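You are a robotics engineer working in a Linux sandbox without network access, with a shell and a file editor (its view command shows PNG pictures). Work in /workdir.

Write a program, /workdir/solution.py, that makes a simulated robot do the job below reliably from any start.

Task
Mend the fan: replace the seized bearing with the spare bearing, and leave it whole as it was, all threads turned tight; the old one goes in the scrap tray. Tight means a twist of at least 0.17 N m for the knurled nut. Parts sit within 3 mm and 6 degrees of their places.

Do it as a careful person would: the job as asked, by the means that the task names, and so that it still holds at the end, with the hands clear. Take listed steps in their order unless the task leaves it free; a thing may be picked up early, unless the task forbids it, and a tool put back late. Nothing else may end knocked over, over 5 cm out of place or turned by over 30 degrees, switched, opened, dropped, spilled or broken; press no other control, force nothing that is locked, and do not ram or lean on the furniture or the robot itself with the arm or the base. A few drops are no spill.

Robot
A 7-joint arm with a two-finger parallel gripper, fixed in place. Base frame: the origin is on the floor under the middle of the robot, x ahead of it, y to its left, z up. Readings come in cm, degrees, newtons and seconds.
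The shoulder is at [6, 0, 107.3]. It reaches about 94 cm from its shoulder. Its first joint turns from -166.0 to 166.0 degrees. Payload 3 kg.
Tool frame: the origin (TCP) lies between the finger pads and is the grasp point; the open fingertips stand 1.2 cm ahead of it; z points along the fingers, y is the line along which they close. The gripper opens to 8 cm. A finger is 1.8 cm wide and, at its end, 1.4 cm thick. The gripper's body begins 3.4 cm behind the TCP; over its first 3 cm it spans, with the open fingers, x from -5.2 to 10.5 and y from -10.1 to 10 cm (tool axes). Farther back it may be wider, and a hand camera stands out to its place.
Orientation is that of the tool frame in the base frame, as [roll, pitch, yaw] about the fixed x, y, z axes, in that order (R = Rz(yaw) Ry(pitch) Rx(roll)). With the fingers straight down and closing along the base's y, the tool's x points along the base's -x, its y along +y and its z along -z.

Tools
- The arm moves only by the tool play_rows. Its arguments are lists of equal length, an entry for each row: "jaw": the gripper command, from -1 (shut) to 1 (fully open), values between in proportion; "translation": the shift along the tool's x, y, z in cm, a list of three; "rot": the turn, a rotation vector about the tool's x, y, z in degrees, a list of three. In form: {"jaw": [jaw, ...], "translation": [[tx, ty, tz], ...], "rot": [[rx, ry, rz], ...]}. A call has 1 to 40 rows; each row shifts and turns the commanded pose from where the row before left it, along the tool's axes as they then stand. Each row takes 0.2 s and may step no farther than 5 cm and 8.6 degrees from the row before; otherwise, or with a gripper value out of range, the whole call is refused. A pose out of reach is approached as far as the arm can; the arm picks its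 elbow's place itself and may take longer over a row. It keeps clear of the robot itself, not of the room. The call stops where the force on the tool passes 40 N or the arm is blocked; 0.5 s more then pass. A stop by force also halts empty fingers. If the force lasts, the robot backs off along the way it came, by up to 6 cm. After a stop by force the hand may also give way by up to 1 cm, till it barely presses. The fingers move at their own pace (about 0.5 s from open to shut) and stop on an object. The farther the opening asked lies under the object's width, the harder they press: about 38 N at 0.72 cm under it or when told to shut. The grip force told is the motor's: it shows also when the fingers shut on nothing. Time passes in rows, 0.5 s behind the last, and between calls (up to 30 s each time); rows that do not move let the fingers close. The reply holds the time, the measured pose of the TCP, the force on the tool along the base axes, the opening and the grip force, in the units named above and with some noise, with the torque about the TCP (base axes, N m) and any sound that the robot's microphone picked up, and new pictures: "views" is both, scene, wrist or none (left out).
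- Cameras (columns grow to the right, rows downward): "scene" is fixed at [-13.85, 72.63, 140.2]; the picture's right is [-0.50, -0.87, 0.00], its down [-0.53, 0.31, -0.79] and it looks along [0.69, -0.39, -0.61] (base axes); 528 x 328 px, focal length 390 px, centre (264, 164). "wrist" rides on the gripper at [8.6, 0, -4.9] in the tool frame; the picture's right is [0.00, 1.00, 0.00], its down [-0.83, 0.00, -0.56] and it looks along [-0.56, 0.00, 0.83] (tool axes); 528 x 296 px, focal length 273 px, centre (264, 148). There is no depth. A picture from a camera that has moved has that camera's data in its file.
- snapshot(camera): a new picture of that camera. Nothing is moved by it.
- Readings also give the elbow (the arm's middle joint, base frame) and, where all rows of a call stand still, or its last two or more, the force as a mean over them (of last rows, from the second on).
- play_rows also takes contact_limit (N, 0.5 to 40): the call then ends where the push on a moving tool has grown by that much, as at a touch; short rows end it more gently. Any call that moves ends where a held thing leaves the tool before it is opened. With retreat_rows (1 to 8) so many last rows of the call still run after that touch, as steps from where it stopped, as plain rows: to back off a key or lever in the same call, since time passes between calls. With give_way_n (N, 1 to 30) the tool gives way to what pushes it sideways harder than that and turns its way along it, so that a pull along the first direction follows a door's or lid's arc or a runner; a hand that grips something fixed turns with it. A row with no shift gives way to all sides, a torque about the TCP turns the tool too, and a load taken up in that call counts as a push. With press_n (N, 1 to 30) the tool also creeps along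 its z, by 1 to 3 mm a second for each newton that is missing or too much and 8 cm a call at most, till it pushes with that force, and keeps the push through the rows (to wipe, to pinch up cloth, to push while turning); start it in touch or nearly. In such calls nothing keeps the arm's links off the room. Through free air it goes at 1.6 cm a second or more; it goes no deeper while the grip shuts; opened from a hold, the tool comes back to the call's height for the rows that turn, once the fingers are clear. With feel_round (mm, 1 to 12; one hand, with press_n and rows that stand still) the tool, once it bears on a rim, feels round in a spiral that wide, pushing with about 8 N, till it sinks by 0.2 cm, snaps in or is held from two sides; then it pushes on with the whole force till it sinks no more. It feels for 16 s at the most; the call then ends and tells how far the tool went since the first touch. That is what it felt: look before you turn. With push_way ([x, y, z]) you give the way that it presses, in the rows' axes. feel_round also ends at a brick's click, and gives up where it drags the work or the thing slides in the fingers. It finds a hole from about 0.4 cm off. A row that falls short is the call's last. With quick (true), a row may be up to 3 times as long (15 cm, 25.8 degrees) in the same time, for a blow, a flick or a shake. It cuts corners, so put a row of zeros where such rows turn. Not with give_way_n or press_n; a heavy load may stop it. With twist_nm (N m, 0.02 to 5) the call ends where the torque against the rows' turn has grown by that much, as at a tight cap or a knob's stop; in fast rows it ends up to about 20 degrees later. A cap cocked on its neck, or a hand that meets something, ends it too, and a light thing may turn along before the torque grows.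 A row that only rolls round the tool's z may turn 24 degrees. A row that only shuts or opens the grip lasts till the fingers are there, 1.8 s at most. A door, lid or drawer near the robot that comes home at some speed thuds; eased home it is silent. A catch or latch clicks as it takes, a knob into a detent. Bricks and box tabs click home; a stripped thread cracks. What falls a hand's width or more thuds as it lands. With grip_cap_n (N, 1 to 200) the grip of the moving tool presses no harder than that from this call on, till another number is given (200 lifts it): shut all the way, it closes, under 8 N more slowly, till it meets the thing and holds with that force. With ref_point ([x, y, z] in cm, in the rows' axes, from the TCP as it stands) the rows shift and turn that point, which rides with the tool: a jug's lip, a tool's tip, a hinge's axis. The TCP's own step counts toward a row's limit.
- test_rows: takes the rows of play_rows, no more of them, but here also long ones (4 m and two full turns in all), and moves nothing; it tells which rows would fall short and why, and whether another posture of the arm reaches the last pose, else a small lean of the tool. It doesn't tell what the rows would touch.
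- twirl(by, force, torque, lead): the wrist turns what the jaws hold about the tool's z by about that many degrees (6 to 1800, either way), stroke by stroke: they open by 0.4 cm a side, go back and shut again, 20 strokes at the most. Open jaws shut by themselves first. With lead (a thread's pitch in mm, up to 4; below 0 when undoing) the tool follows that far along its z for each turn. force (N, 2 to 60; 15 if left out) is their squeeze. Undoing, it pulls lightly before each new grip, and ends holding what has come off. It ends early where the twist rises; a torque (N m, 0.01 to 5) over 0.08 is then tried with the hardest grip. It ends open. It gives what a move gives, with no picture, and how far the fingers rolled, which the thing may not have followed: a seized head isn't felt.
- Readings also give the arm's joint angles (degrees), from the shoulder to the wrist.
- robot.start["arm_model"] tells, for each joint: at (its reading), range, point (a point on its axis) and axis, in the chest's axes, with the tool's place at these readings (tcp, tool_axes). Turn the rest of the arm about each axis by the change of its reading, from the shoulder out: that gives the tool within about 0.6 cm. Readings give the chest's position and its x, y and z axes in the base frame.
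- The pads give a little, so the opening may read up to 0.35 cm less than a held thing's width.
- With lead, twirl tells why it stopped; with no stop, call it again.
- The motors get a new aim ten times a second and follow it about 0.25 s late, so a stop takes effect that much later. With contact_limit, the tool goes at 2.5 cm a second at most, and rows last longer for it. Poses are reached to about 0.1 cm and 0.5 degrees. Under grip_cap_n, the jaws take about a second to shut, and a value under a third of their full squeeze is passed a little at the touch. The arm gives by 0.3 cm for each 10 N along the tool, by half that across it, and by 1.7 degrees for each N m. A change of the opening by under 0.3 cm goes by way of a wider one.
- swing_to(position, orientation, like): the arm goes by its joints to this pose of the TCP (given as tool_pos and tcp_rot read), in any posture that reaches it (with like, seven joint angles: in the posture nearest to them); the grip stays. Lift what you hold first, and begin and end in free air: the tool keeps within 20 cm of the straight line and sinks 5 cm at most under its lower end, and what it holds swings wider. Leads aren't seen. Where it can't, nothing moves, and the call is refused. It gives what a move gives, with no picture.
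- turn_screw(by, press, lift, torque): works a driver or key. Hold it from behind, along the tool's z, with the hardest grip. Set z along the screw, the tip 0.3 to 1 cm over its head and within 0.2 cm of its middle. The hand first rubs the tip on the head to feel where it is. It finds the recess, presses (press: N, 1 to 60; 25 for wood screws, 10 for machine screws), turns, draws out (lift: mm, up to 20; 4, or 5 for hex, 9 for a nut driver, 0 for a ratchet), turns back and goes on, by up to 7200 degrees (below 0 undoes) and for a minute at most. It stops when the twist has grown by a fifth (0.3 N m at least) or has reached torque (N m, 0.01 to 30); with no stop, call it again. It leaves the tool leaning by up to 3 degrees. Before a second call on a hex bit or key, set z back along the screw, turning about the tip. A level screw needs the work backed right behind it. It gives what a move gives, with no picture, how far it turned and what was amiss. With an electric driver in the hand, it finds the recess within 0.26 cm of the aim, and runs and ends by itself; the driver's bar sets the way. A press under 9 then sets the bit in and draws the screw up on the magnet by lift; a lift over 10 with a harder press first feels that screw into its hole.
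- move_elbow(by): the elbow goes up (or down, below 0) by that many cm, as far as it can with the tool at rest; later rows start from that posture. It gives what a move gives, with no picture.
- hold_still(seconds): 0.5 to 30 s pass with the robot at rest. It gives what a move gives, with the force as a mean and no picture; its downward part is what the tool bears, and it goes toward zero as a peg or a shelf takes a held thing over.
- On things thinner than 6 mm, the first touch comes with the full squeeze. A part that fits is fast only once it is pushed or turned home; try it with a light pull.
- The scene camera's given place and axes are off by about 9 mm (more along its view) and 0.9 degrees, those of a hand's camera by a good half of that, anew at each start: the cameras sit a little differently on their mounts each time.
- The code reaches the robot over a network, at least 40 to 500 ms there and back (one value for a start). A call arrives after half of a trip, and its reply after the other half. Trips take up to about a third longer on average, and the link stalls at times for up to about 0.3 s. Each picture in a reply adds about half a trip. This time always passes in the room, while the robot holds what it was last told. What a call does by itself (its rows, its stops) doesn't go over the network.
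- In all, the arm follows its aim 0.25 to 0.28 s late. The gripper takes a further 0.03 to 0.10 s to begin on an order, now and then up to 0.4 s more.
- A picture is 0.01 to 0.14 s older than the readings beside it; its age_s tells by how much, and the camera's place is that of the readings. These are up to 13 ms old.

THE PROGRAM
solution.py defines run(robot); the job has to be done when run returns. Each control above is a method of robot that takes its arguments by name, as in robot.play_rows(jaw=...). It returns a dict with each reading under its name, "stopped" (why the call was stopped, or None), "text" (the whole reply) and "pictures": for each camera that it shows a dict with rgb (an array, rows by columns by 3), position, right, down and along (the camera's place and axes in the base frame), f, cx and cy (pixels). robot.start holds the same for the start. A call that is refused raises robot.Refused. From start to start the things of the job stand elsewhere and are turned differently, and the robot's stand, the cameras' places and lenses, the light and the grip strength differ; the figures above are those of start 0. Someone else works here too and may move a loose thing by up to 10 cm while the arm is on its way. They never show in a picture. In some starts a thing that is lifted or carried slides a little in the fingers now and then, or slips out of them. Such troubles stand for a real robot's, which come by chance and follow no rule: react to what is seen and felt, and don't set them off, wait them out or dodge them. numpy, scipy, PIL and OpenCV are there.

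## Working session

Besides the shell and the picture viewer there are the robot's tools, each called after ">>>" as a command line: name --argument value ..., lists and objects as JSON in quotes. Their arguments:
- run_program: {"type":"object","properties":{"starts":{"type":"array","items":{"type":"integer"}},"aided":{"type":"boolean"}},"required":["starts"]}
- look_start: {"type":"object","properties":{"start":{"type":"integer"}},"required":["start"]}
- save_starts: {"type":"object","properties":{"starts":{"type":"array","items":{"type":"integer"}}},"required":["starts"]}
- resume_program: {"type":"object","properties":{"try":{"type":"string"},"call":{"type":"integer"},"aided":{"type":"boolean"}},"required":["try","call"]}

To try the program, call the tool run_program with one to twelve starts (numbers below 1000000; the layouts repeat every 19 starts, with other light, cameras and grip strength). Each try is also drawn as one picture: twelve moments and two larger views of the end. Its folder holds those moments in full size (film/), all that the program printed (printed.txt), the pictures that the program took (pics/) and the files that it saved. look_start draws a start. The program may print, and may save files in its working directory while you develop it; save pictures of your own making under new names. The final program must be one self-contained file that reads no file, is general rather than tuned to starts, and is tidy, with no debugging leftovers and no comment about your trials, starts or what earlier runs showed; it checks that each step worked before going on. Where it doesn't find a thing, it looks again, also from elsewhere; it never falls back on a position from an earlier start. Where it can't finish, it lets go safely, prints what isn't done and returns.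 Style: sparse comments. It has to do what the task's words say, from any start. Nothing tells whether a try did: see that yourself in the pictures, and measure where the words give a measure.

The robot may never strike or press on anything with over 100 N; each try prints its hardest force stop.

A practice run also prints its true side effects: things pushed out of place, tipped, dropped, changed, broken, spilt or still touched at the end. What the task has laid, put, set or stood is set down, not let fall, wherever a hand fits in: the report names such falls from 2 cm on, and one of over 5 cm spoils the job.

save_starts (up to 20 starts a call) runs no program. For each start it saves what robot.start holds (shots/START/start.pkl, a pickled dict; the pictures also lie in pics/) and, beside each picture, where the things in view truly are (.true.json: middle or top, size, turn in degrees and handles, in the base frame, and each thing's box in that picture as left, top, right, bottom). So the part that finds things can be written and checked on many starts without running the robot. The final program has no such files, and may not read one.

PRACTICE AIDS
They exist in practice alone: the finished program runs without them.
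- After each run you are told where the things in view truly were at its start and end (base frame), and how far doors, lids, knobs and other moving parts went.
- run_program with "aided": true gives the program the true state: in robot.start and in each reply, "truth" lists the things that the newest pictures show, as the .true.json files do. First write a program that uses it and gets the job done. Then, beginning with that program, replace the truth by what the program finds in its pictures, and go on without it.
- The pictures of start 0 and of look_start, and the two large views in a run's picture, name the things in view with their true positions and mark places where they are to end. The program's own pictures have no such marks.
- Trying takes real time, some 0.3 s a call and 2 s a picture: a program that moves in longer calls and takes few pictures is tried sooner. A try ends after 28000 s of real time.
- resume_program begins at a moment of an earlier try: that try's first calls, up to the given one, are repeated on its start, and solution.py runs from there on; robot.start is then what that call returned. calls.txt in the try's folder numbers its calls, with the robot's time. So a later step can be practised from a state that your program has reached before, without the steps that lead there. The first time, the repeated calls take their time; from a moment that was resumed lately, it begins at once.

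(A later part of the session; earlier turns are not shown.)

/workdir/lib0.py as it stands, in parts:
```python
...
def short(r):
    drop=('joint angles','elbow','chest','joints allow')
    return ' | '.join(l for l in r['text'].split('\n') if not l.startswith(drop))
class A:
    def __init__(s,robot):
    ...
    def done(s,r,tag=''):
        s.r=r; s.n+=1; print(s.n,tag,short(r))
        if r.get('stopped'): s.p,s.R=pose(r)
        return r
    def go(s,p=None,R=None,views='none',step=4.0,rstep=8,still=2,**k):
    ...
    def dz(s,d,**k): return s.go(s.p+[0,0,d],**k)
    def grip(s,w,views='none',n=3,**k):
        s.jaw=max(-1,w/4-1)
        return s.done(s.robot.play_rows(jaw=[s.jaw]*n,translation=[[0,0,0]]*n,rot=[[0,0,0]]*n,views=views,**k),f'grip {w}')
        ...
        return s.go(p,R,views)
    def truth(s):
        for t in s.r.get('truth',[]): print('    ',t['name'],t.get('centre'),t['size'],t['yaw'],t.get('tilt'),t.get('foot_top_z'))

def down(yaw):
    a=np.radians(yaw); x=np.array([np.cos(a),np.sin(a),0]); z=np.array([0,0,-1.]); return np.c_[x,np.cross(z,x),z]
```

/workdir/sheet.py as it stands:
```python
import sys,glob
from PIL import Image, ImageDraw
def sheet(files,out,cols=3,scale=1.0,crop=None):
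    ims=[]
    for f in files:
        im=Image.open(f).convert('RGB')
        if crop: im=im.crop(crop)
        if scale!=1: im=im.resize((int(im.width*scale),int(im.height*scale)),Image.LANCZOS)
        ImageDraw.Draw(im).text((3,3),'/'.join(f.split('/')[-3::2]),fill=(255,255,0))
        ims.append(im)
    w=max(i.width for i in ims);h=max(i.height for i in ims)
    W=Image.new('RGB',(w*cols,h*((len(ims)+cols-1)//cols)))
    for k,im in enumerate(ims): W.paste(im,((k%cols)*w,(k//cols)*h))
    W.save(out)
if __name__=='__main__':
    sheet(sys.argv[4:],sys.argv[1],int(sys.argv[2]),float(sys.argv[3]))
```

>>> run_program --starts '[0]' --aided true

```text
start 0: the program ran to its end; ended at 20 s after 8 calls; force stops 0; side effects: none; picture: runs/003_start0/film.png
truly, at the start (base frame, cm): exhaust fan motor middle [55.0, 31.8, 80.3], turned 10.0 degrees; end shield middle [55.3, 30.0, 81.5], turned 10.0 degrees; spare bearing middle [46.1, 45.2, 74.4], turned 171.0 degrees; knurled nut middle [50.1, 29.1, 81.4], turned 10.0 degrees; fan impeller middle [55.3, 30.0, 86.2], turned 10.0 degrees; tray top [32.5, 60.8, 74.4], turned -45.0 degrees; scrap tray middle [32.5, 60.8, 75.2], turned -45.0 degrees
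truly, at the end (base frame, cm): exhaust fan motor middle [55.0, 31.8, 80.3], turned 10.0 degrees; end shield middle [55.3, 30.0, 81.5], turned 10.0 degrees; spare bearing middle [46.1, 45.2, 74.4], turned 171.0 degrees; knurled nut middle [50.1, 29.1, 81.4], turned 10.0 degrees; fan impeller middle [55.3, 30.0, 86.2], turned 10.0 degrees; tray top [32.5, 60.8, 74.4], turned -45.0 degrees; fan leaflet middle [65.2, 57.4, 87.3], turned -49.0 degrees; scrap tray middle [32.5, 60.8, 75.2], turned -45.0 degrees
1 go [ 30.  35. 104.] time: 2.2 | tool_pos: [29.91, 34.99, 103.98] | tcp_rot: [-180.0, 0.0, -138.9] | wrist_force: [-0.5, -0.7, 0.1] | mean force: [0.4, 0.14, 0.04] | moment: [-0.01, 0.0, -0.01] | grip_width: 8.0 | grasp_force: 0.1
2 go [ 48.  45. 104.] time: 4.5 | tool_pos: [48.03, 44.92, 104.1] | tcp_rot: [-180.0, 0.0, -138.9] | wrist_force: [0.4, -0.2, -0.2] | mean force: [0.73, 0.71, 0.13] | moment: [-0.03, 0.01, 0.0] | grip_width: 8.0 | grasp_force: 0.1
3 go [56.71 64.59 98.77] time: 6.8 | tool_pos: [56.58, 64.4, 98.6] | tcp_rot: [-179.9, 19.7, -139.0] | wrist_force: [-0.3, -0.1, 0.1] | mean force: [0.23, 0.63, -0.01] | moment: [0.01, 0.02, 0.01] | grip_width: 8.0 | grasp_force: 0.1
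4 go [69.83 49.5  98.77] time: 9.1 | tool_pos: [69.87, 49.45, 98.72] | tcp_rot: [-179.9, 19.7, -139.1] | wrist_force: [-0.3, -0.3, -0.2] | mean force: [0.18, -0.34, 0.17] | moment: [-0.01, 0.01, -0.01] | grip_width: 8.0 | grasp_force: 0.0
5 go [ 40.  35. 104.] time: 12.1 | tool_pos: [39.84, 34.94, 103.98] | tcp_rot: [179.9, 0.0, 180.0] | wrist_force: [-1.1, -0.3, 0.0] | mean force: [-0.44, -0.25, -0.31] | moment: [0.0, 0.01, 0.01] | grip_width: 8.0 | grasp_force: 0.0
6 go [43.75 30.   91.54] time: 16.1 | tool_pos: [43.68, 30.01, 91.63] | tcp_rot: [179.8, 40.5, 179.7] | wrist_force: [0.8, 0.3, 0.1] | mean force: [-0.05, 0.05, -0.02] | moment: [0.02, -0.01, 0.03] | grip_width: 8.0 | grasp_force: 0.0
7 go [42.52 30.   90.19] time: 17.7 | tool_pos: [42.44, 29.96, 90.25] | tcp_rot: [-179.9, 51.8, 179.9] | wrist_force: [0.5, 0.3, -0.4] | mean force: [-0.02, -0.04, 0.04] | moment: [0.01, 0.02, 0.03] | grip_width: 8.0 | grasp_force: 0.1
8 go [ 40.  30. 100.] time: 20.2 | tool_pos: [40.02, 30.02, 100.05] | tcp_rot: [179.8, -0.1, -179.8] | wrist_force: [-0.1, 0.7, -0.2] | mean force: [-0.54, 0.06, 0.37] | moment: [0.0, 0.03, 0.01] | grip_width: 8.0 | grasp_force: 0.0
```

```bash
cd /workdir; ls runs/003_start0/pics/*wrist.png; python3 - <<'EOF'
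from PIL import Image
import glob
f=sorted(glob.glob('runs/003_start0/pics/*wrist.png'))[1:]
W=Image.new('RGB',(1900,1066))
for k,x in enumerate(f[:4]):
    W.paste(Image.open(x).rotate(180).resize((950,533),Image.LANCZOS),((k%2)*950,(k//2)*533))
W.save('v/a.png')
EOF
```

```text
runs/003_start0/pics/000_wrist.png
runs/003_start0/pics/003_wrist.png
runs/003_start0/pics/005_wrist.png
runs/003_start0/pics/008_wrist.png
runs/003_start0/pics/009_wrist.png
```

View /workdir/v/a.png

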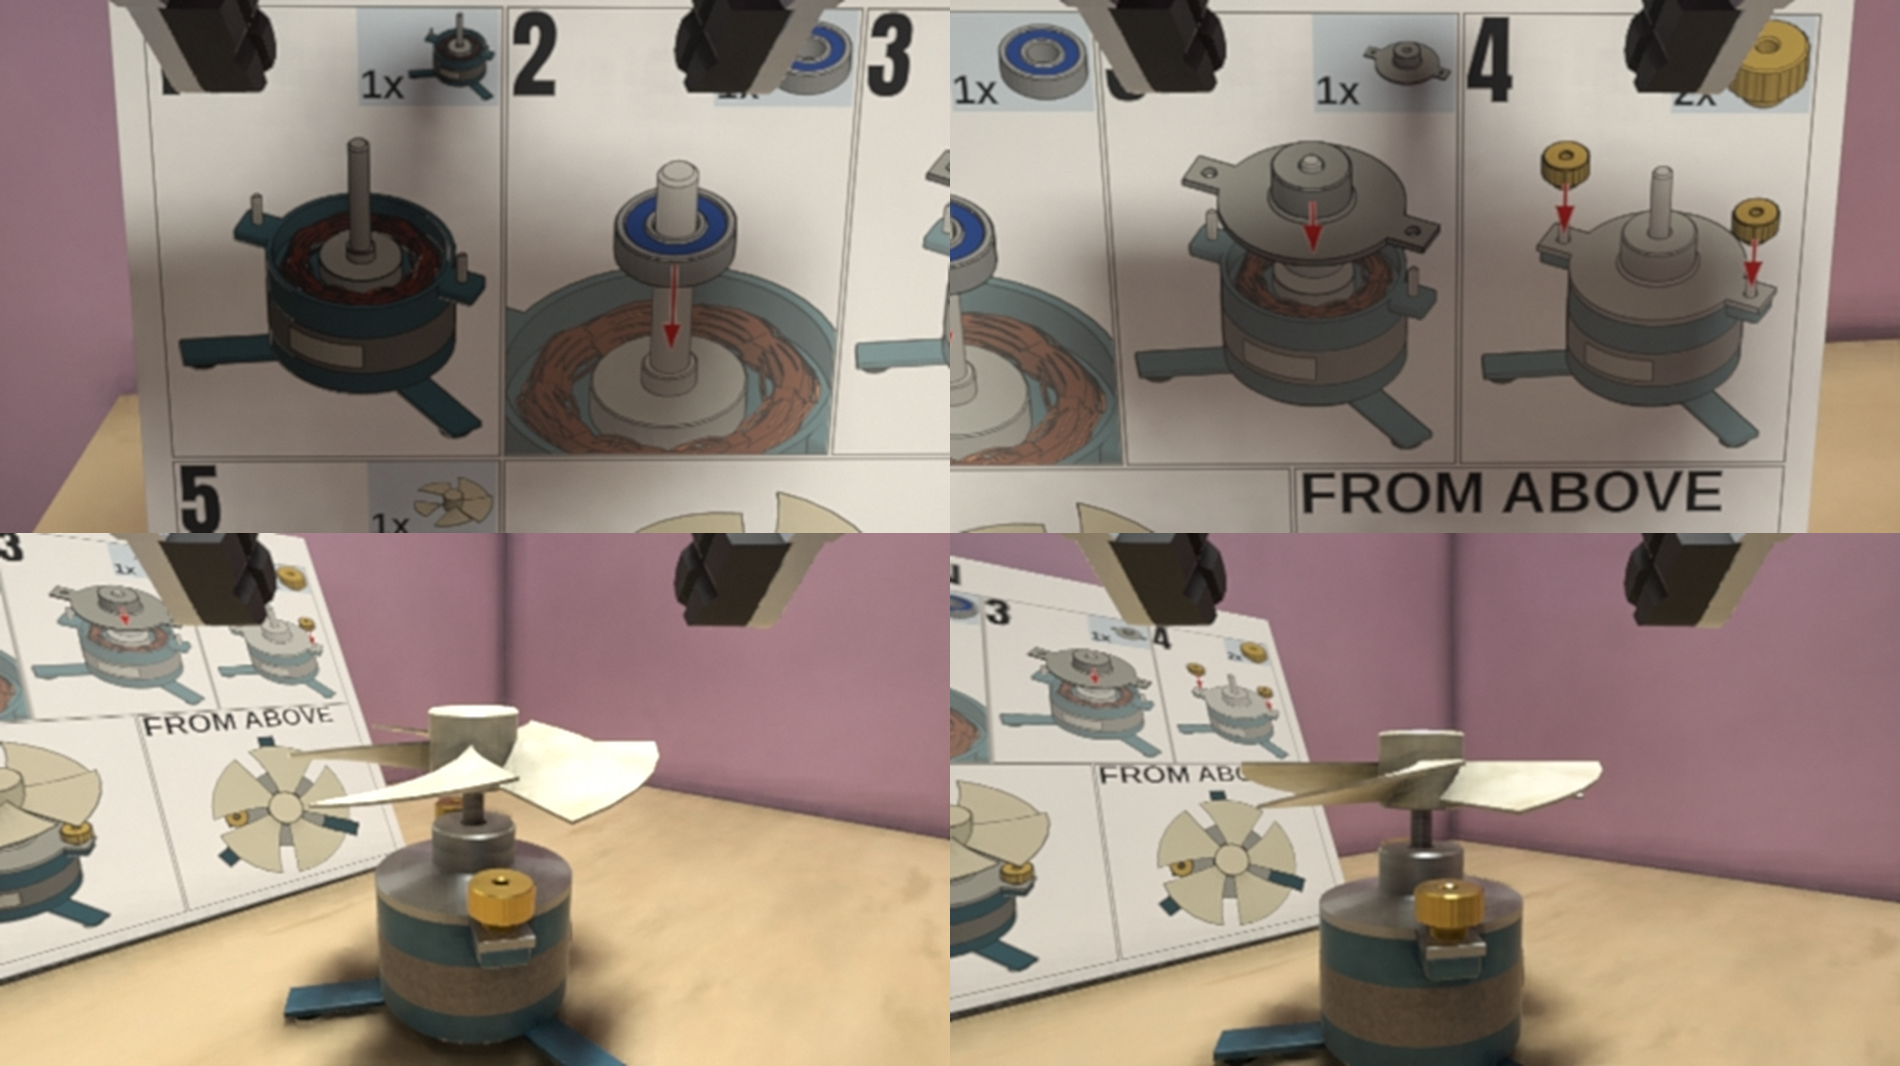

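```bash
cd /workdir; cat > exp.py <<'EOF'
def run(robot):
    a=A(robot)
    c=np.array([55.3,30,0.])
    R=down(190)
    a.go([40,32,104],R)
    a.go(c+[0,0,95],R)
    a.grip(5.5)
    a.go(c+[0,0,88.0],R,'wrist',step=1.5,contact_limit=5)
    a.grip(0,'wrist',n=6,grip_cap_n=30)
    for i in range(8):
        a.dz(0.3,still=3)
    a.dz(3,views='both'); a.truth()
    a.go([60,14,93],R)
    a.go([60,14,79],R,step=2)
    a.go([60,14,76],R,'both',step=0.2,contact_limit=3);a.truth()
    a.grip(6,'wrist')
    a.dz(16,views='wrist');a.truth()
    a.go(c+[0,0,94],R,'both');a.truth()
    a.go(c+[0,0,94],down(100),'wrist');a.truth()
EOF
cat lib0.py exp.py > solution.py
```

```text
(no output)
```

>>> run_program --starts '[0]' --aided true

```text
start 0: the program ran to its end; ended at 42 s after 21 calls; force stops 0; side effects: none; picture: runs/004_start0/film.png
truly, at the start (base frame, cm): exhaust fan motor middle [55.0, 31.8, 80.3], turned 10.0 degrees; end shield middle [55.3, 30.0, 81.5], turned 10.0 degrees; spare bearing middle [46.1, 45.2, 74.4], turned 171.0 degrees; knurled nut middle [50.1, 29.1, 81.4], turned 10.0 degrees; fan impeller middle [55.3, 30.0, 86.2], turned 10.0 degrees; tray top [32.5, 60.8, 74.4], turned -45.0 degrees; scrap tray middle [32.5, 60.8, 75.2], turned -45.0 degrees
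truly, at the end (base frame, cm): exhaust fan motor middle [54.9, 31.8, 80.3], turned 10.0 degrees; end shield middle [55.3, 30.0, 81.5], turned 10.0 degrees; spare bearing middle [46.1, 45.2, 74.4], turned 171.0 degrees; knurled nut middle [50.1, 29.1, 81.4], turned 10.0 degrees; knurled nut middle [60.5, 31.0, 81.4], turned 10.0 degrees; fan impeller middle [60.0, 14.0, 75.6], turned 10.0 degrees; tray top [32.5, 60.8, 74.4], turned -45.0 degrees; fan leaflet middle [65.2, 57.4, 87.3], turned -49.0 degrees; scrap tray middle [32.5, 60.8, 75.2], turned -45.0 degrees
.11, 13.84, 93.48] | tcp_rot: [-179.9, 0.0, -170.0] | wrist_force: [0.5, 0.3, 0.0] | mean force: [-0.32, -0.09, 0.3] | moment: [0.0, 0.02, -0.01] | grip_width: 6.01 | grasp_force: 0.0
     exhaust fan motor [54.9, 31.8, 80.3] [16.1, 14.0, 12.6] 10.0 0 [74.0, 86.6]
     end shield [55.3, 30.0, 81.5] [12.6, 9.0, 2.6] 10.0 0 [80.2, 82.8]
     spare bearing [46.1, 45.2, 74.4] [3.0, 3.0, 0.9] 171.0 0 [74.0, 74.9]
     knurled nut [50.1, 29.1, 81.4] [2.3, 2.3, 1.7] 10.0 0 [80.6, 82.3]
     knurled nut [60.5, 31.0, 81.4] [2.3, 2.3, 1.7] 10.0 0 [80.6, 82.3]
     fan impeller [60.0, 14.0, 75.6] [15.0, 14.9, 3.2] 10.0 0 [74.0, 77.2]
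     tray None [9.4, 12.4] -45.0 None None
     fan leaflet [65.2, 57.4, 87.3] [42.0, 19.3, 26.5] -49.0 0 [74.0, 100.5]
20 go [55.3 30.  94. ] time: 38.6 | tool_pos: [55.32, 30.1, 94.08] | tcp_rot: [-179.9, 0.0, -170.0] | wrist_force: [-0.4, -0.1, -0.7] | mean force: [-0.05, 0.45, -0.1] | moment: [0.06, 0.01, 0.04] | grip_width: 6.01 | grasp_force: 0.0
     exhaust fan motor [54.9, 31.8, 80.3] [16.1, 14.0, 12.6] 10.0 0 [74.0, 86.6]
     end shield [55.3, 30.0, 81.5] [12.6, 9.0, 2.6] 10.0 0 [80.2, 82.8]
     spare bearing [46.1, 45.2, 74.4] [3.0, 3.0, 0.9] 171.0 0 [74.0, 74.9]
     knurled nut [50.1, 29.1, 81.4] [2.3, 2.3, 1.7] 10.0 0 [80.6, 82.3]
     knurled nut [60.5, 31.0, 81.4] [2.3, 2.3, 1.7] 10.0 0 [80.6, 82.3]
     fan impeller [60.0, 14.0, 75.6] [15.0, 14.9, 3.2] 10.0 0 [74.0, 77.2]
     tray None [9.4, 12.4] -45.0 None None
     fan leaflet [65.2, 57.4, 87.3] [42.0, 19.3, 26.5] -49.0 0 [74.0, 100.5]
     scrap tray [32.5, 60.8, 75.2] [10.0, 13.0, 2.5] -45.0 0 [74.0, 76.5]
21 go [55.3 30.  94. ] time: 42.2 | tool_pos: [55.2, 30.01, 94.05] | tcp_rot: [179.9, 0.0, 100.0] | wrist_force: [0.4, 0.6, -0.2] | mean force: [-0.24, 0.26, 0.1] | moment: [-0.01, 0.02, -0.01] | grip_width: 6.01 | grasp_force: 0.1
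     exhaust fan motor [54.9, 31.8, 80.3] [16.1, 14.0, 12.6] 10.0 0 [74.0, 86.6]
     end shield [55.3, 30.0, 81.5] [12.6, 9.0, 2.6] 10.0 0 [80.2, 82.8]
     spare bearing [46.1, 45.2, 74.4] [3.0, 3.0, 0.9] 171.0 0 [74.0, 74.9]
     knurled nut [50.1, 29.1, 81.4] [2.3, 2.3, 1.7] 10.0 0 [80.6, 82.3]
     knurled nut [60.5, 31.0, 81.4] [2.3, 2.3, 1.7] 10.0 0 [80.6, 82.3]
     fan impeller [60.0, 14.0, 75.6] [15.0, 14.9, 3.2] 10.0 0 [74.0, 77.2]
     tray None [9.4, 12.4] -45.0 None None
     fan leaflet [65.2, 57.4, 87.3] [42.0, 19.3, 26.5] -49.0 0 [74.0, 100.5]
     scrap tray [32.5, 60.8, 75.2] [10.0, 13.0, 2.5] -45.0 0 [74.0, 76.5]
```

```bash
cd /workdir; grep -v '^    ' runs/004_start0/printed.txt | sed 's/wrist_force: [^|]*| //; s/tool_pos/p/; s/tcp_rot/r/; s/mean force/F/; s/grip_width/w/; s/grasp_force/g/' | cut -c1-330 | sed -n 3,19p; f=(runs/004_start0/pics/*wrist.png); python3 sheet.py v/a.png 3 1.2 ${f[@]:1}
```

```text
3 grip 5.5 time: 5.8 | p: [55.35, 29.89, 95.05] | r: [-180.0, -0.1, -170.0] | F: [-0.1, 0.13, 0.08] | moment: [-0.01, 0.0, 0.0] | w: 5.49 | g: 0.0
4 go [55.3 30.  88. ] time: 9.6 | p: [55.26, 29.96, 88.06] | r: [-180.0, -0.1, -170.0] | F: [-0.11, 0.15, -0.13] | moment: [0.0, 0.04, -0.04] | w: 5.49 | g: 0.1
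5 grip 0 time: 12.2 | p: [55.26, 30.0, 88.06] | r: [180.0, 0.0, -170.0] | F: [-0.28, 2.27, 0.01] | moment: [-0.04, -0.02, -0.04] | w: 3.71 | g: 29.5
6 go [55.3 30.  88.3] time: 13.7 | p: [55.26, 30.0, 88.06] | r: [180.0, 0.0, -170.0] | F: [4.36, 4.54, -7.16] | moment: [0.03, -0.02, 0.0] | w: 3.71 | g: 30.1
7 go [55.3 30.  88.6] time: 15.2 | p: [55.24, 29.94, 88.66] | r: [179.9, -0.1, -170.0] | F: [-0.68, 2.37, -0.53] | moment: [0.06, 0.01, 0.03] | w: 3.71 | g: 30.3 | heard: pop
8 go [55.3 30.  88.9] time: 16.6 | p: [55.27, 29.92, 88.93] | r: [180.0, -0.2, -170.0] | F: [-1.62, 2.0, -1.08] | moment: [0.04, 0.05, -0.01] | w: 3.71 | g: 30.3
9 go [55.3 30.  89.2] time: 18.1 | p: [55.26, 29.96, 89.22] | r: [180.0, -0.1, -170.0] | F: [-0.43, 0.77, -0.42] | moment: [-0.02, 0.01, 0.02] | w: 3.71 | g: 29.9
10 go [55.3 30.  89.5] time: 19.6 | p: [55.26, 29.96, 89.5] | r: [180.0, -0.1, -170.0] | F: [0.17, -0.01, -0.81] | moment: [0.02, 0.01, 0.0] | w: 3.71 | g: 30.5
11 go [55.3 30.  89.8] time: 21.0 | p: [55.26, 29.97, 89.76] | r: [180.0, -0.1, -170.0] | F: [-0.19, 0.06, -0.77] | moment: [-0.01, -0.03, -0.06] | w: 3.71 | g: 30.0
12 go [55.3 30.  90.1] time: 22.5 | p: [55.26, 29.96, 90.15] | r: [180.0, -0.1, -170.0] | F: [-0.09, -0.33, -0.59] | moment: [-0.01, 0.01, 0.0] | w: 3.71 | g: 30.1
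13 go [55.3 30.  90.4] time: 24.0 | p: [55.26, 29.94, 90.42] | r: [180.0, -0.1, -170.0] | F: [0.28, -0.29, -0.59] | moment: [-0.04, 0.0, 0.04] | w: 3.71 | g: 29.9
14 go [55.3 30.  93.4] time: 25.2 | p: [55.26, 29.9, 93.35] | r: [-179.9, -0.1, -170.0] | F: [-0.06, -0.03, -0.49] | moment: [0.03, 0.0, -0.01] | w: 3.71 | g: 29.9
15 go [60. 14. 93.] time: 27.4 | p: [60.15, 13.93, 93.08] | r: [-179.9, -0.1, -170.0] | F: [0.33, -0.3, -0.84] | moment: [-0.04, 0.01, -0.02] | w: 3.71 | g: 30.3
16 go [60. 14. 79.] time: 29.9 | p: [59.92, 13.9, 79.1] | r: [-179.9, 0.0, -170.0] | F: [0.11, 0.19, -1.02] | moment: [0.03, 0.01, -0.03] | w: 3.71 | g: 29.5
17 go [60. 14. 76.] time: 32.9 | p: [59.98, 14.0, 77.45] | r: [180.0, 0.0, -170.0] | moment: [-0.03, -0.02, 0.02] | w: 3.71 | g: 30.3 | stopped in row 10: the force on the tool changed by as much as was asked; the commanded pose now lies on the row's line, as far along as the tool got
18 grip 6 time: 34.5 | p: [59.99, 14.0, 77.45] | r: [180.0, 0.0, -170.0] | F: [0.11, 0.08, 0.07] | moment: [-0.01, -0.02, 0.04] | w: 6.01 | g: 0.1
19 go [59.98 14.   93.45] time: 36.4 | p: [60.11, 13.84, 93.48] | r: [-179.9, 0.0, -170.0] | F: [-0.32, -0.09, 0.3] | moment: [0.0, 0.02, -0.01] | w: 6.01 | g: 0.0
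```

View /workdir/v/a.png

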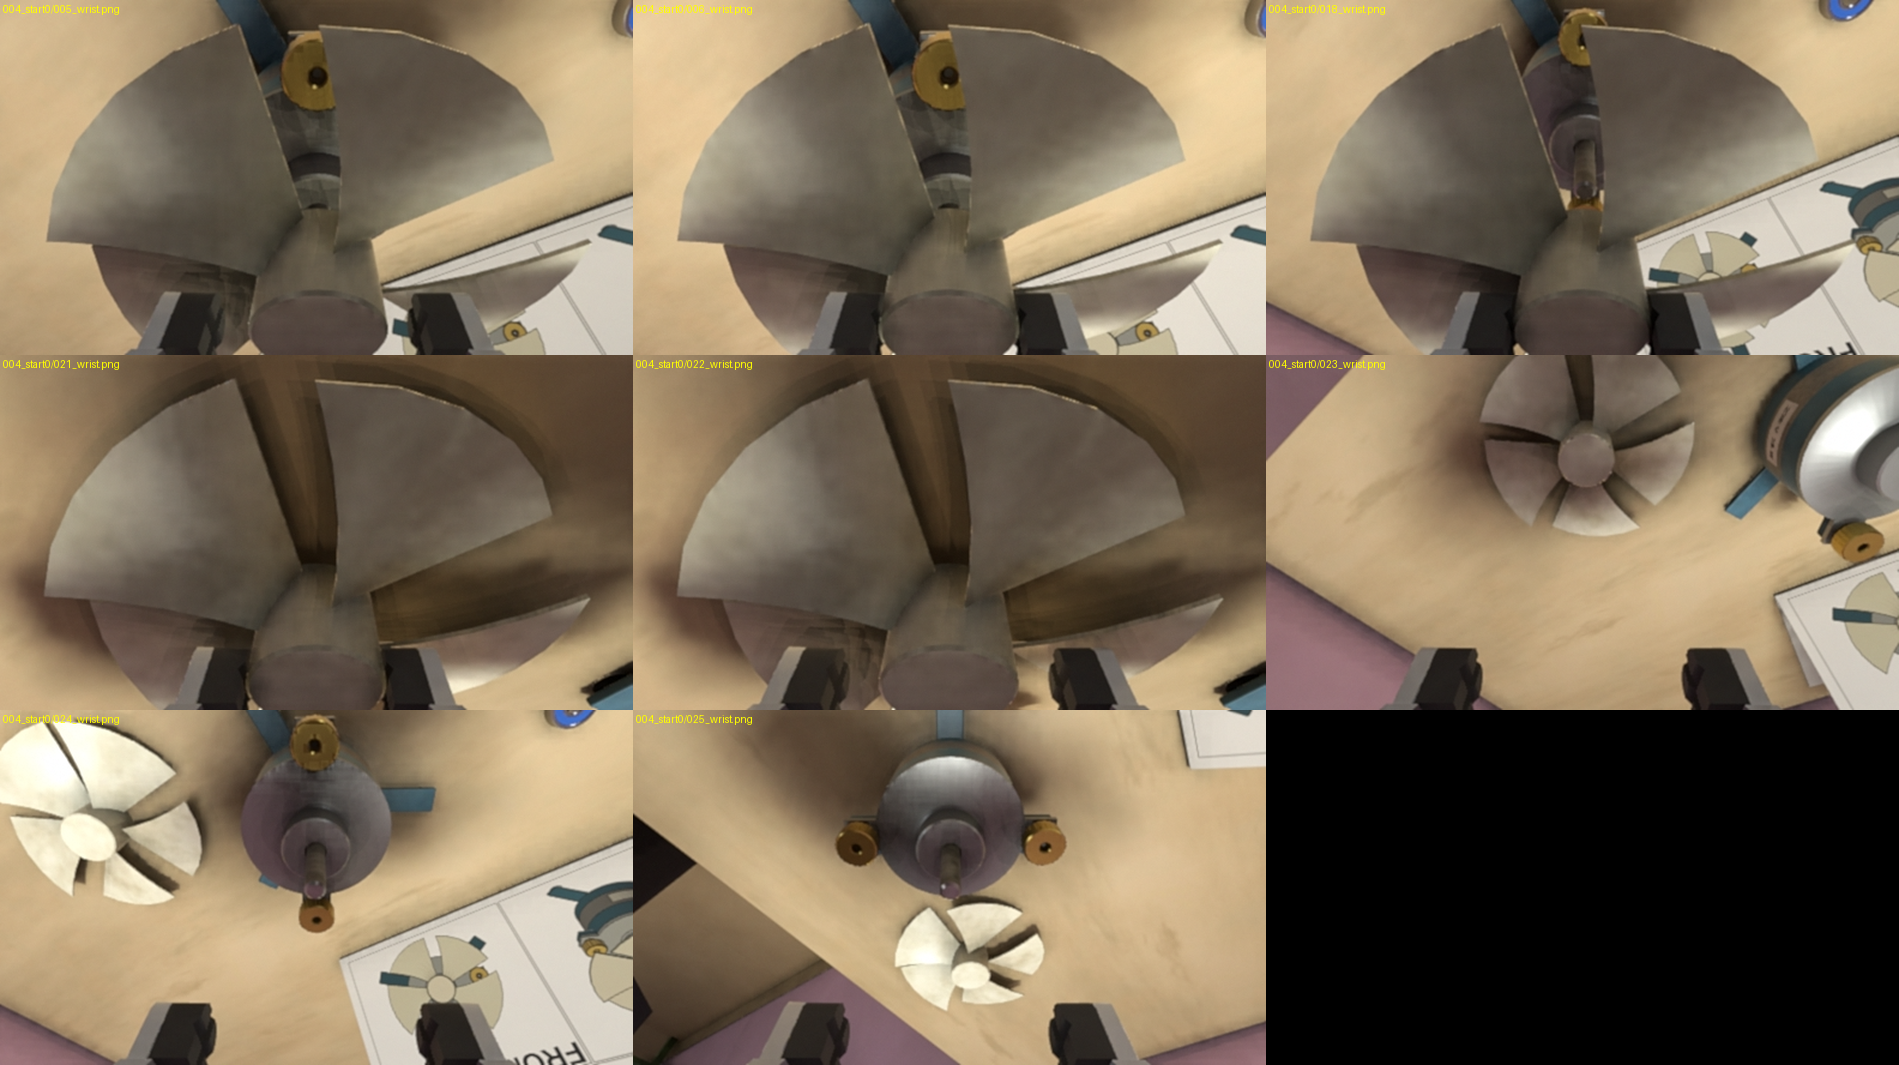

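```bash
cd /workdir; python3 - <<'EOF'
s=open('lib0.py').read()
s=s.replace("""    return ' | '.join(l for l in r['text'].split('\\n') if not l.startswith(drop))""",
"""    if 'mean force' in r: drop+=('wrist_force',)
    t=' | '.join(l for l in r['text'].split('\\n') if not l.startswith(drop))
    for x,y in (('tool_pos','p'),('tcp_rot','r'),('mean force','F'),('wrist_force','f'),('grip_width','w'),('grasp_force','g'),('moment','M'),('time','t'),("; the commanded pose now lies on the row's line, as far along as the tool got",''),('the force on the tool changed by as much as was asked','TOUCH')): t=t.replace(x,y)
    return t
def log(*a):
    with open('log.txt','a') as f: print(*a,file=f)""")
s=s.replace("print(s.n","log(s.n").replace("print('    '","log('    '")
s=s.replace("def truth(s):\n        for t in s.r.get('truth',[]): log","def truth(s,*names):\n        for t in s.r.get('truth',[]):\n          if not names or any(n in t['name'] for n in names): log")
open('lib0.py','w').write(s)
EOF
cat > exp.py <<'EOF'
def run(robot):
    a=A(robot)
    c=np.array([55.3,30,0.])
    a.grip(3.4)
    u=np.array([np.cos(np.radians(10)),np.sin(np.radians(10)),0])
    n=c-5.3*u
    for yaw in (190,160,130,115,100,70,40,10):
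        a.go(n+[0,0,85],down(yaw))
        a.go(n+[0,0,82.3],step=0.1,contact_limit=2)
        a.go(n+[0,0,85])
    a.go(n+[0,0,85],down(190),'both')
EOF
cat lib0.py exp.py > solution.py
```

```text
(no output)
```

>>> resume_program --try "runs/004_start0" --call 20 --aided true

```text
start 0: the program ran to its end; ended at 116 s after 26 calls; force stops 0; side effects: none; picture: runs/005_start0/film.png
truly, at the start (base frame, cm): exhaust fan motor middle [55.0, 31.8, 80.3], turned 10.0 degrees; end shield middle [55.3, 30.0, 81.5], turned 10.0 degrees; spare bearing middle [46.1, 45.2, 74.4], turned 171.0 degrees; knurled nut middle [50.1, 29.1, 81.4], turned 10.0 degrees; fan impeller middle [55.3, 30.0, 86.2], turned 10.0 degrees; tray top [32.5, 60.8, 74.4], turned -45.0 degrees; scrap tray middle [32.5, 60.8, 75.2], turned -45.0 degrees
truly, at the end (base frame, cm): exhaust fan motor middle [54.9, 31.8, 80.3], turned 10.0 degrees; end shield middle [55.3, 30.0, 81.5], turned 10.0 degrees; spare bearing middle [46.1, 45.2, 74.4], turned 171.0 degrees; knurled nut middle [50.1, 29.0, 81.4], turned 10.0 degrees; knurled nut middle [60.5, 31.0, 81.4], turned 10.0 degrees; fan impeller middle [60.0, 14.0, 75.6], turned 10.0 degrees; tray top [32.5, 60.8, 74.4], turned -45.0 degrees; fan leaflet middle [65.2, 57.4, 87.3], turned -49.0 degrees; scrap tray middle [32.5, 60.8, 75.2], turned -45.0 degrees
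```

```bash
cd /workdir; ls runs/005_start0; grep '82.3' runs/005_start0/log.txt | cut -c1-220;  python3 sheet.py v/a.png 2 1.5 $(ls runs/005_start0/pics/*.png | tail -2)
```

```text
calls.txt
film
film.png
log.txt
pics
printed.txt
solution.py
3 go [50.08 29.08 82.3 ] t: 48.8 | p: [50.03, 28.98, 82.15] | r: [-180.0, -0.1, -170.0] | F: [0.48, 0.02, -0.04] | M: [-0.01, 0.01, -0.02] | w: 3.39 | g: 0.0
6 go [50.08 29.08 82.3 ] t: 58.6 | p: [50.04, 28.92, 81.94] | r: [179.9, -0.1, 160.0] | F: [0.12, 0.02, 0.3] | M: [0.03, 0.01, 0.0] | w: 3.39 | g: 0.0
9 go [50.08 29.08 82.3 ] t: 68.2 | p: [50.01, 28.96, 82.09] | r: [179.8, -0.1, 130.0] | f: [-0.1, 0.6, 0.2] | M: [0.03, -0.02, -0.02] | w: 3.39 | g: 0.1 | stopped in row 29: TOUCH
12 go [50.08 29.08 82.3 ] t: 75.7 | p: [50.08, 29.06, 83.15] | r: [179.7, -0.1, 115.0] | f: [0.2, -0.8, 0.3] | M: [0.04, -0.03, 0.01] | w: 3.39 | g: 0.1 | stopped in row 21: TOUCH
15 go [50.08 29.08 82.3 ] t: 83.4 | p: [50.13, 29.13, 83.16] | r: [-179.9, 0.1, 99.9] | f: [0.3, -0.4, 0.9] | M: [-0.02, -0.02, 0.03] | w: 3.39 | g: 0.1 | stopped in row 21: TOUCH
18 go [50.08 29.08 82.3 ] t: 93.2 | p: [50.03, 29.06, 82.26] | r: [-179.7, 0.0, 70.1] | F: [-0.16, 0.36, 0.17] | M: [0.01, 0.02, 0.02] | w: 3.39 | g: 0.0
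21 go [50.08 29.08 82.3 ] t: 104.4 | p: [49.99, 29.17, 82.17] | r: [-180.0, 0.1, 47.5] | F: [-0.27, -0.03, 0.0] | M: [-0.05, 0.03, -0.03] | w: 3.39 | g: 0.1
24 go [50.08 29.08 82.3 ] t: 113.2 | p: [49.93, 29.24, 82.01] | r: [-180.0, 0.1, 47.5] | F: [0.19, 0.42, -0.38] | M: [0.03, -0.03, 0.0] | w: 3.39 | g: 0.0
```

View /workdir/v/a.png

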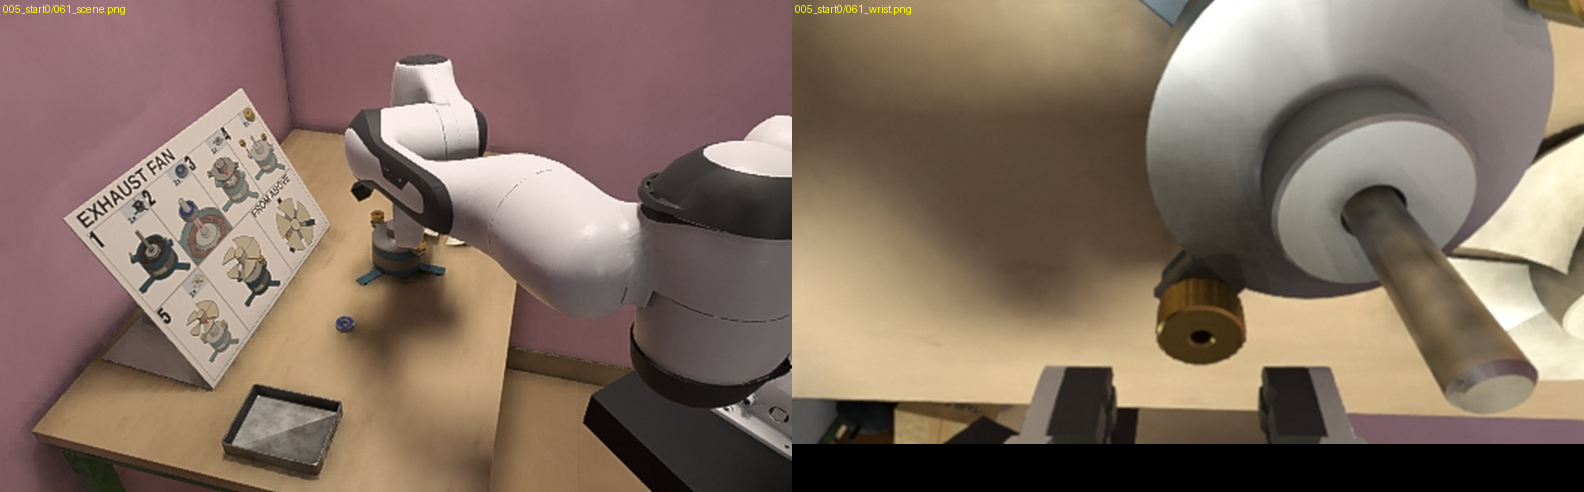

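```bash
cd /workdir; tail -3 runs/005_start0/log.txt | cut -c1-400; cat > exp.py <<'EOF'
def roll(a,deg,dz=0,step=20,still=1,views='none',**k):
    n=int(np.ceil(abs(deg)/step))
    a.R=a.R@Ro.from_euler('z',deg,degrees=True).as_matrix(); a.p=a.p+[0,0,dz]
    return a.done(a.robot.play_rows(jaw=[a.jaw]*(n+still),translation=[[0,0,-dz/n]]*n+[[0,0,0]]*still,rot=[[0,0,deg/n]]*n+[[0,0,0]]*still,views=views,**k),f'roll {deg}')
def run(robot):
    a=A(robot)
    c=np.array([55.3,30,0.])
    a.grip(3.2)
    u=np.array([np.cos(np.radians(10)),np.sin(np.radians(10)),0])
    n=c-5.3*u
    a.go(n+[0,0,88],down(190))
    for d in [[.02,0,0]]*4+[[-.02,0,0]]*4+[[0,.03,0]]*3+[[0,-.03,0]]*3:
        a.go(a.p+d)
    a.go(n+[0,0,82.5],step=1,views='wrist')
    roll(a,45)
    for i in range(6):
        a.grip(0,grip_cap_n=40)
        roll(a,-90,step=8 if i==0 else 15,still=3); 
        a.grip(3.2)
        roll(a,45,views='wrist');a.truth('nut')
        roll(a,45)
EOF
cat lib0.py exp.py > solution.py
```

```text
24 go [50.08 29.08 82.3 ] t: 113.2 | p: [49.93, 29.24, 82.01] | r: [-180.0, 0.1, 47.5] | F: [0.19, 0.42, -0.38] | M: [0.03, -0.03, 0.0] | w: 3.39 | g: 0.0
25 go [50.08 29.08 85.  ] t: 114.5 | p: [49.77, 29.25, 84.71] | r: [-179.9, 0.1, 47.4] | F: [-0.51, 0.49, 0.4] | M: [0.0, -0.01, -0.01] | w: 3.39 | g: 0.1
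26 go [50.08 29.08 85.  ] t: 115.3 | p: [49.77, 29.26, 84.71] | r: [-179.9, 0.1, 47.5] | f: [-1.0, 0.2, -0.3] | M: [0.0, 0.01, 0.0] | w: 3.39 | g: 0.0 | out of reach, approached as far as the arm can: row 1 (row 1: joint 7 at its end (1 is at the shoulder); short by 0.1 cm and 8.0 degrees)
```

>>> resume_program --try "runs/004_start0" --call 20 --aided true

```text
start 0: the program ran to its end; ended at 117 s after 48 calls; force stops 0; side effects: none; picture: runs/006_start0/film.png
truly, at the start (base frame, cm): exhaust fan motor middle [55.0, 31.8, 80.3], turned 10.0 degrees; end shield middle [55.3, 30.0, 81.5], turned 10.0 degrees; spare bearing middle [46.1, 45.2, 74.4], turned 171.0 degrees; knurled nut middle [50.1, 29.1, 81.4], turned 10.0 degrees; fan impeller middle [55.3, 30.0, 86.2], turned 10.0 degrees; tray top [32.5, 60.8, 74.4], turned -45.0 degrees; scrap tray middle [32.5, 60.8, 75.2], turned -45.0 degrees
truly, at the end (base frame, cm): exhaust fan motor middle [54.9, 31.7, 80.3], turned 11.0 degrees; end shield middle [55.2, 30.0, 81.5], turned 11.0 degrees; spare bearing middle [46.1, 45.2, 74.4], turned 171.0 degrees; knurled nut middle [50.0, 29.0, 81.6], turned -168.0 degrees; fan impeller middle [60.0, 14.0, 75.6], turned 10.0 degrees; tray top [32.5, 60.8, 74.4], turned -45.0 degrees; fan leaflet middle [65.2, 57.4, 87.3], turned -49.0 degrees; scrap tray middle [32.5, 60.8, 75.2], turned -45.0 degrees
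```

```bash
cd /workdir; d=$(ls -d runs/* | tail -1); cat $d/log.txt | grep -v 'roll 45' | grep -v '60.5, 31.0' | cut -c1-200
```

```text
1 grip 3.2 t: 40.2 | p: [55.32, 30.05, 94.13] | r: [-180.0, -0.1, -170.0] | F: [0.03, -0.03, -0.16] | M: [-0.01, -0.02, 0.04] | w: 3.19 | g: 0.0
2 go [50.08 29.08 88.  ] t: 41.8 | p: [49.97, 29.05, 87.9] | r: [-180.0, 0.0, -170.0] | F: [-0.16, -0.16, -0.39] | M: [-0.02, 0.01, 0.02] | w: 3.19 | g: 0.0
3 go [50.1  29.08 88.  ] t: 43.1 | p: [49.98, 29.05, 87.9] | r: [-180.0, -0.1, -170.0] | F: [0.42, -0.35, 0.19] | M: [0.05, 0.0, 0.0] | w: 3.19 | g: 0.0
4 go [50.12 29.08 88.  ] t: 44.4 | p: [50.08, 29.0, 87.89] | r: [-180.0, -0.1, -170.0] | F: [-0.11, -0.05, 0.18] | M: [-0.01, 0.01, -0.01] | w: 3.19 | g: 0.0
5 go [50.14 29.08 88.  ] t: 45.6 | p: [50.08, 29.0, 87.89] | r: [-180.0, -0.1, -170.0] | F: [0.04, -0.27, -0.17] | M: [-0.01, 0.02, -0.03] | w: 3.19 | g: 0.1
6 go [50.16 29.08 88.  ] t: 46.9 | p: [50.08, 29.0, 87.89] | r: [-180.0, -0.1, -170.0] | F: [0.13, -0.12, -0.42] | M: [-0.01, 0.0, 0.03] | w: 3.19 | g: 0.1
7 go [50.14 29.08 88.  ] t: 48.1 | p: [50.08, 29.0, 87.89] | r: [-180.0, -0.1, -170.0] | F: [0.07, 0.05, 0.0] | M: [-0.01, -0.01, -0.02] | w: 3.19 | g: 0.0
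8 go [50.12 29.08 88.  ] t: 49.4 | p: [50.08, 29.0, 87.89] | r: [-180.0, -0.1, -170.0] | F: [0.23, 0.31, 0.1] | M: [0.0, 0.0, -0.02] | w: 3.19 | g: 0.1
9 go [50.1  29.08 88.  ] t: 50.7 | p: [50.03, 28.92, 87.91] | r: [-180.0, -0.1, -170.0] | F: [0.11, -0.01, -0.01] | M: [-0.01, 0.01, 0.01] | w: 3.19 | g: 0.0
10 go [50.08 29.08 88.  ] t: 52.0 | p: [50.03, 28.92, 87.91] | r: [-180.0, -0.1, -170.0] | F: [0.19, 0.06, -0.15] | M: [0.01, -0.01, 0.01] | w: 3.19 | g: 0.0
11 go [50.08 29.11 88.  ] t: 53.2 | p: [50.03, 28.92, 87.91] | r: [-180.0, -0.1, -170.0] | F: [-0.08, 0.24, 0.07] | M: [-0.03, 0.0, 0.02] | w: 3.19 | g: 0.0
12 go [50.08 29.14 88.  ] t: 54.5 | p: [49.98, 29.05, 87.89] | r: [-180.0, -0.1, -170.0] | F: [0.04, 0.27, -0.04] | M: [0.03, -0.01, -0.02] | w: 3.19 | g: 0.1
13 go [50.08 29.17 88.  ] t: 55.8 | p: [49.98, 29.05, 87.9] | r: [-180.0, -0.1, -170.0] | F: [0.02, 0.13, 0.0] | M: [0.02, 0.01, 0.05] | w: 3.19 | g: 0.1
14 go [50.08 29.14 88.  ] t: 57.0 | p: [49.98, 29.05, 87.9] | r: [-180.0, -0.1, -170.0] | F: [-0.25, -0.56, 0.02] | M: [-0.04, 0.03, 0.01] | w: 3.19 | g: 0.0
15 go [50.08 29.11 88.  ] t: 58.3 | p: [50.07, 29.01, 87.9] | r: [-180.0, -0.1, -170.0] | F: [-0.35, 0.07, -0.08] | M: [0.01, 0.0, 0.0] | w: 3.19 | g: 0.1
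16 go [50.08 29.08 88.  ] t: 59.5 | p: [50.07, 29.01, 87.9] | r: [-180.0, -0.1, -170.0] | F: [-0.33, -0.22, 0.06] | M: [-0.03, 0.0, 0.04] | w: 3.19 | g: 0.1
17 go [50.08 29.08 82.5 ] t: 61.8 | p: [50.02, 28.95, 82.27] | r: [-180.0, -0.1, -170.0] | F: [0.06, -0.18, -0.25] | M: [-0.03, -0.01, 0.01] | w: 3.19 | g: 0.1
19 grip 0 t: 64.8 | p: [50.03, 28.97, 82.37] | r: [-179.8, 0.0, 145.1] | F: [0.88, 1.37, 0.05] | M: [0.02, -0.04, 0.01] | w: 2.19 | g: 38.3
20 roll -90 t: 68.5 | p: [50.05, 29.04, 82.39] | r: [-179.8, 0.0, -124.8] | F: [0.75, 2.78, 1.69] | M: [0.01, 0.07, -0.02] | w: 2.19 | g: 38.0
21 grip 3.2 t: 69.9 | p: [49.97, 28.94, 82.3] | r: [-179.8, 0.0, -124.8] | F: [0.34, 0.67, 0.33] | M: [0.0, 0.02, 0.01] | w: 3.2 | g: 0.1
     knurled nut [50.0, 29.0, 81.5] [2.3, 2.3, 1.7] 101.0 0 [80.6, 82.3]
     knurled nut [60.4, 31.0, 81.4] [2.3, 2.3, 1.7] 11.0 0 [80.6, 82.3]
24 grip 0 t: 74.4 | p: [50.03, 28.99, 82.32] | r: [179.8, 0.1, 145.0] | F: [0.23, -0.1, 0.35] | M: [-0.01, 0.01, -0.03] | w: 2.21 | g: 37.7
25 roll -90 t: 76.9 | p: [50.03, 29.01, 82.34] | r: [179.7, 0.1, -124.8] | F: [1.49, 2.36, -0.4] | M: [0.05, -0.02, 0.04] | w: 2.21 | g: 38.4
26 grip 3.2 t: 78.3 | p: [49.96, 28.94, 82.38] | r: [-179.8, 0.2, -124.8] | F: [0.23, 0.23, -0.13] | M: [0.01, 0.03, 0.02] | w: 3.19 | g: 0.1
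     knurled nut [50.0, 29.0, 81.5] [2.3, 2.3, 1.7] -169.0 0 [80.6, 82.3]
     knurled nut [60.4, 31.0, 81.4] [2.3, 2.3, 1.7] 11.0 0 [80.6, 82.3]
29 grip 0 t: 82.8 | p: [50.07, 28.94, 82.38] | r: [179.9, 0.0, 145.0] | F: [0.29, 0.32, -0.07] | M: [0.0, 0.04, -0.03] | w: 2.24 | g: 38.4
30 roll -90 t: 85.2 | p: [50.06, 29.03, 82.4] | r: [179.9, 0.0, -124.9] | F: [1.88, 1.86, 2.07] | M: [0.0, 0.09, 0.03] | w: 2.24 | g: 38.0
31 grip 3.2 t: 86.7 | p: [50.01, 28.97, 82.31] | r: [179.9, 0.0, -124.9] | F: [0.17, 0.3, 0.12] | M: [0.02, 0.02, 0.02] | w: 3.19 | g: 0.1
     knurled nut [50.0, 29.0, 81.5] [2.3, 2.3, 1.7] -79.0 0 [80.7, 82.4]
     knurled nut [60.4, 31.0, 81.4] [2.3, 2.3, 1.7] 11.0 0 [80.6, 82.3]
34 grip 0 t: 91.2 | p: [50.04, 28.94, 82.3] | r: [179.9, -0.2, 145.2] | F: [0.56, 1.17, 0.02] | M: [0.01, -0.02, -0.03] | w: 2.22 | g: 37.9
35 roll -90 t: 94.4 | p: [50.04, 28.98, 82.32] | r: [179.9, -0.2, -124.9] | F: [-0.06, -0.37, 0.12] | M: [0.02, 0.0, 0.02] | w: 2.22 | g: 38.3
36 grip 3.2 t: 96.7 | p: [50.03, 28.99, 82.4] | r: [179.9, -0.2, -124.9] | F: [-0.06, -0.17, -0.25] | M: [0.0, 0.02, 0.01] | w: 3.2 | g: 0.0
     knurled nut [50.0, 29.0, 81.5] [2.3, 2.3, 1.7] 11.0 0 [80.7, 82.4]
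     knurled nut [60.4, 31.0, 81.4] [2.3, 2.3, 1.7] 11.0 0 [80.6, 82.3]
39 grip 0 t: 101.1 | p: [50.04, 28.97, 82.33] | r: [-179.8, -0.2, 144.9] | F: [-0.48, -0.67, 0.16] | M: [-0.02, 0.03, -0.03] | w: 2.21 | g: 37.6
40 roll -90 t: 103.6 | p: [50.03, 28.99, 82.36] | r: [-180.0, -0.1, -125.1] | F: [-0.19, -0.43, 0.28] | M: [0.01, 0.0, 0.01] | w: 2.21 | g: 37.3
41 grip 3.2 t: 105.0 | p: [50.03, 28.99, 82.36] | r: [-180.0, -0.1, -125.1] | F: [0.08, -0.18, 0.13] | M: [0.0, 0.0, 0.03] | w: 3.21 | g: 0.1
     knurled nut [50.0, 29.0, 81.5] [2.3, 2.3, 1.7] 101.0 0 [80.7, 82.4]
     knurled nut [60.4, 31.0, 81.4] [2.3, 2.3, 1.7] 11.0 0 [80.6, 82.3]
44 grip 0 t: 109.5 | p: [50.05, 28.91, 82.38] | r: [180.0, -0.2, 144.8] | F: [0.48, 0.57, 0.18] | M: [0.0, -0.07, -0.01] | w: 2.22 | g: 37.9
45 roll -90 t: 112.0 | p: [50.02, 29.01, 82.41] | r: [179.9, -0.1, -124.8] | F: [-0.86, -0.13, 2.4] | M: [0.0, -0.02, 0.0] | w: 2.22 | g: 38.5
46 grip 3.2 t: 113.4 | p: [50.04, 28.99, 82.31] | r: [179.9, -0.1, -124.8] | F: [-0.14, 0.14, 0.71] | M: [0.0, 0.0, 0.01] | w: 3.2 | g: 0.1
     knurled nut [50.0, 29.0, 81.6] [2.3, 2.3, 1.7] -168.0 0 [80.7, 82.4]
     knurled nut [60.4, 31.0, 81.4] [2.3, 2.3, 1.7] 11.0 0 [80.6, 82.3]
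```

```bash
cd /workdir; sed -n '1p;19,22p;$p' runs/006_start0/calls.txt; cat >> lib0.py <<'EOF'
def roll(a,deg,dz=0,step=20,still=1,views='none',**k):
    n=int(np.ceil(abs(deg)/step))
    a.R=a.R@Ro.from_euler('z',deg,degrees=True).as_matrix(); a.p=a.p+[0,0,dz]
    return a.done(a.robot.play_rows(jaw=[a.jaw]*(n+still),translation=[[0,0,-dz/n]]*n+[[0,0,0]]*still,rot=[[0,0,deg/n]]*n+[[0,0,0]]*still,views=views,**k),f'roll {deg}')
EOF
cat > exp.py <<'EOF'
def run(robot):
    a=A(robot)
    a.dz(0.2)
    for i in range(40):
        a.grip(0,grip_cap_n=25,n=1)
        roll(a,-90,dz=0.025,step=23,still=1)
        z0=a.r['tool_pos'][2]
        a.dz(0.25,still=3)
        log('stroke',i,'rise',a.r['tool_pos'][2]-z0,a.r['mean force'],a.r['tool_pos'],a.r.get('heard'))
        if a.r['mean force'][2]>-1.5 and a.r['tool_pos'][2]-z0>0.15: 
            a.dz(0.25,still=3)
            if a.r['mean force'][2]>-1.5: break
            a.dz(-.25)
        a.dz(-0.25)
        a.grip(3.2,n=1)
        roll(a,90,step=23)
    a.dz(1,views='wrist');a.truth()
    roll(a,45,views='wrist')
    a.dz(6,views='wrist')
EOF
cat lib0.py exp.py > solution.py
```

```text
1 2.2 s play_rows
19 36.4 s play_rows
20 37.9 s play_rows
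21 40.2 s play_rows
22 41.8 s play_rows
68 116.5 s play_rows
```

>>> resume_program --try "runs/006_start0" --call 68 --aided true

```text
start 0: the program ran to its end; ended at 282 s after 110 calls; force stops 0; side effects: xf nut is still touched; picture: runs/007_start0/film.png
truly, at the start (base frame, cm): exhaust fan motor middle [55.0, 31.8, 80.3], turned 10.0 degrees; end shield middle [55.3, 30.0, 81.5], turned 10.0 degrees; spare bearing middle [46.1, 45.2, 74.4], turned 171.0 degrees; knurled nut middle [50.1, 29.1, 81.4], turned 10.0 degrees; fan impeller middle [55.3, 30.0, 86.2], turned 10.0 degrees; tray top [32.5, 60.8, 74.4], turned -45.0 degrees; scrap tray middle [32.5, 60.8, 75.2], turned -45.0 degrees
truly, at the end (base frame, cm): exhaust fan motor middle [54.8, 31.7, 80.3], turned 11.0 degrees; end shield middle [55.2, 30.0, 81.5], turned 11.0 degrees; spare bearing middle [46.1, 45.2, 74.4], turned 171.0 degrees; knurled nut middle [49.9, 28.9, 89.5], turned -25.0 degrees; knurled nut middle [60.4, 31.0, 81.4], turned 11.0 degrees; fan impeller middle [60.0, 14.0, 75.6], turned 10.0 degrees; tray top [32.5, 60.8, 74.4], turned -45.0 degrees; fan leaflet middle [65.2, 57.4, 87.3], turned -49.0 degrees; scrap tray middle [32.5, 60.8, 75.2], turned -45.0 degrees
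```

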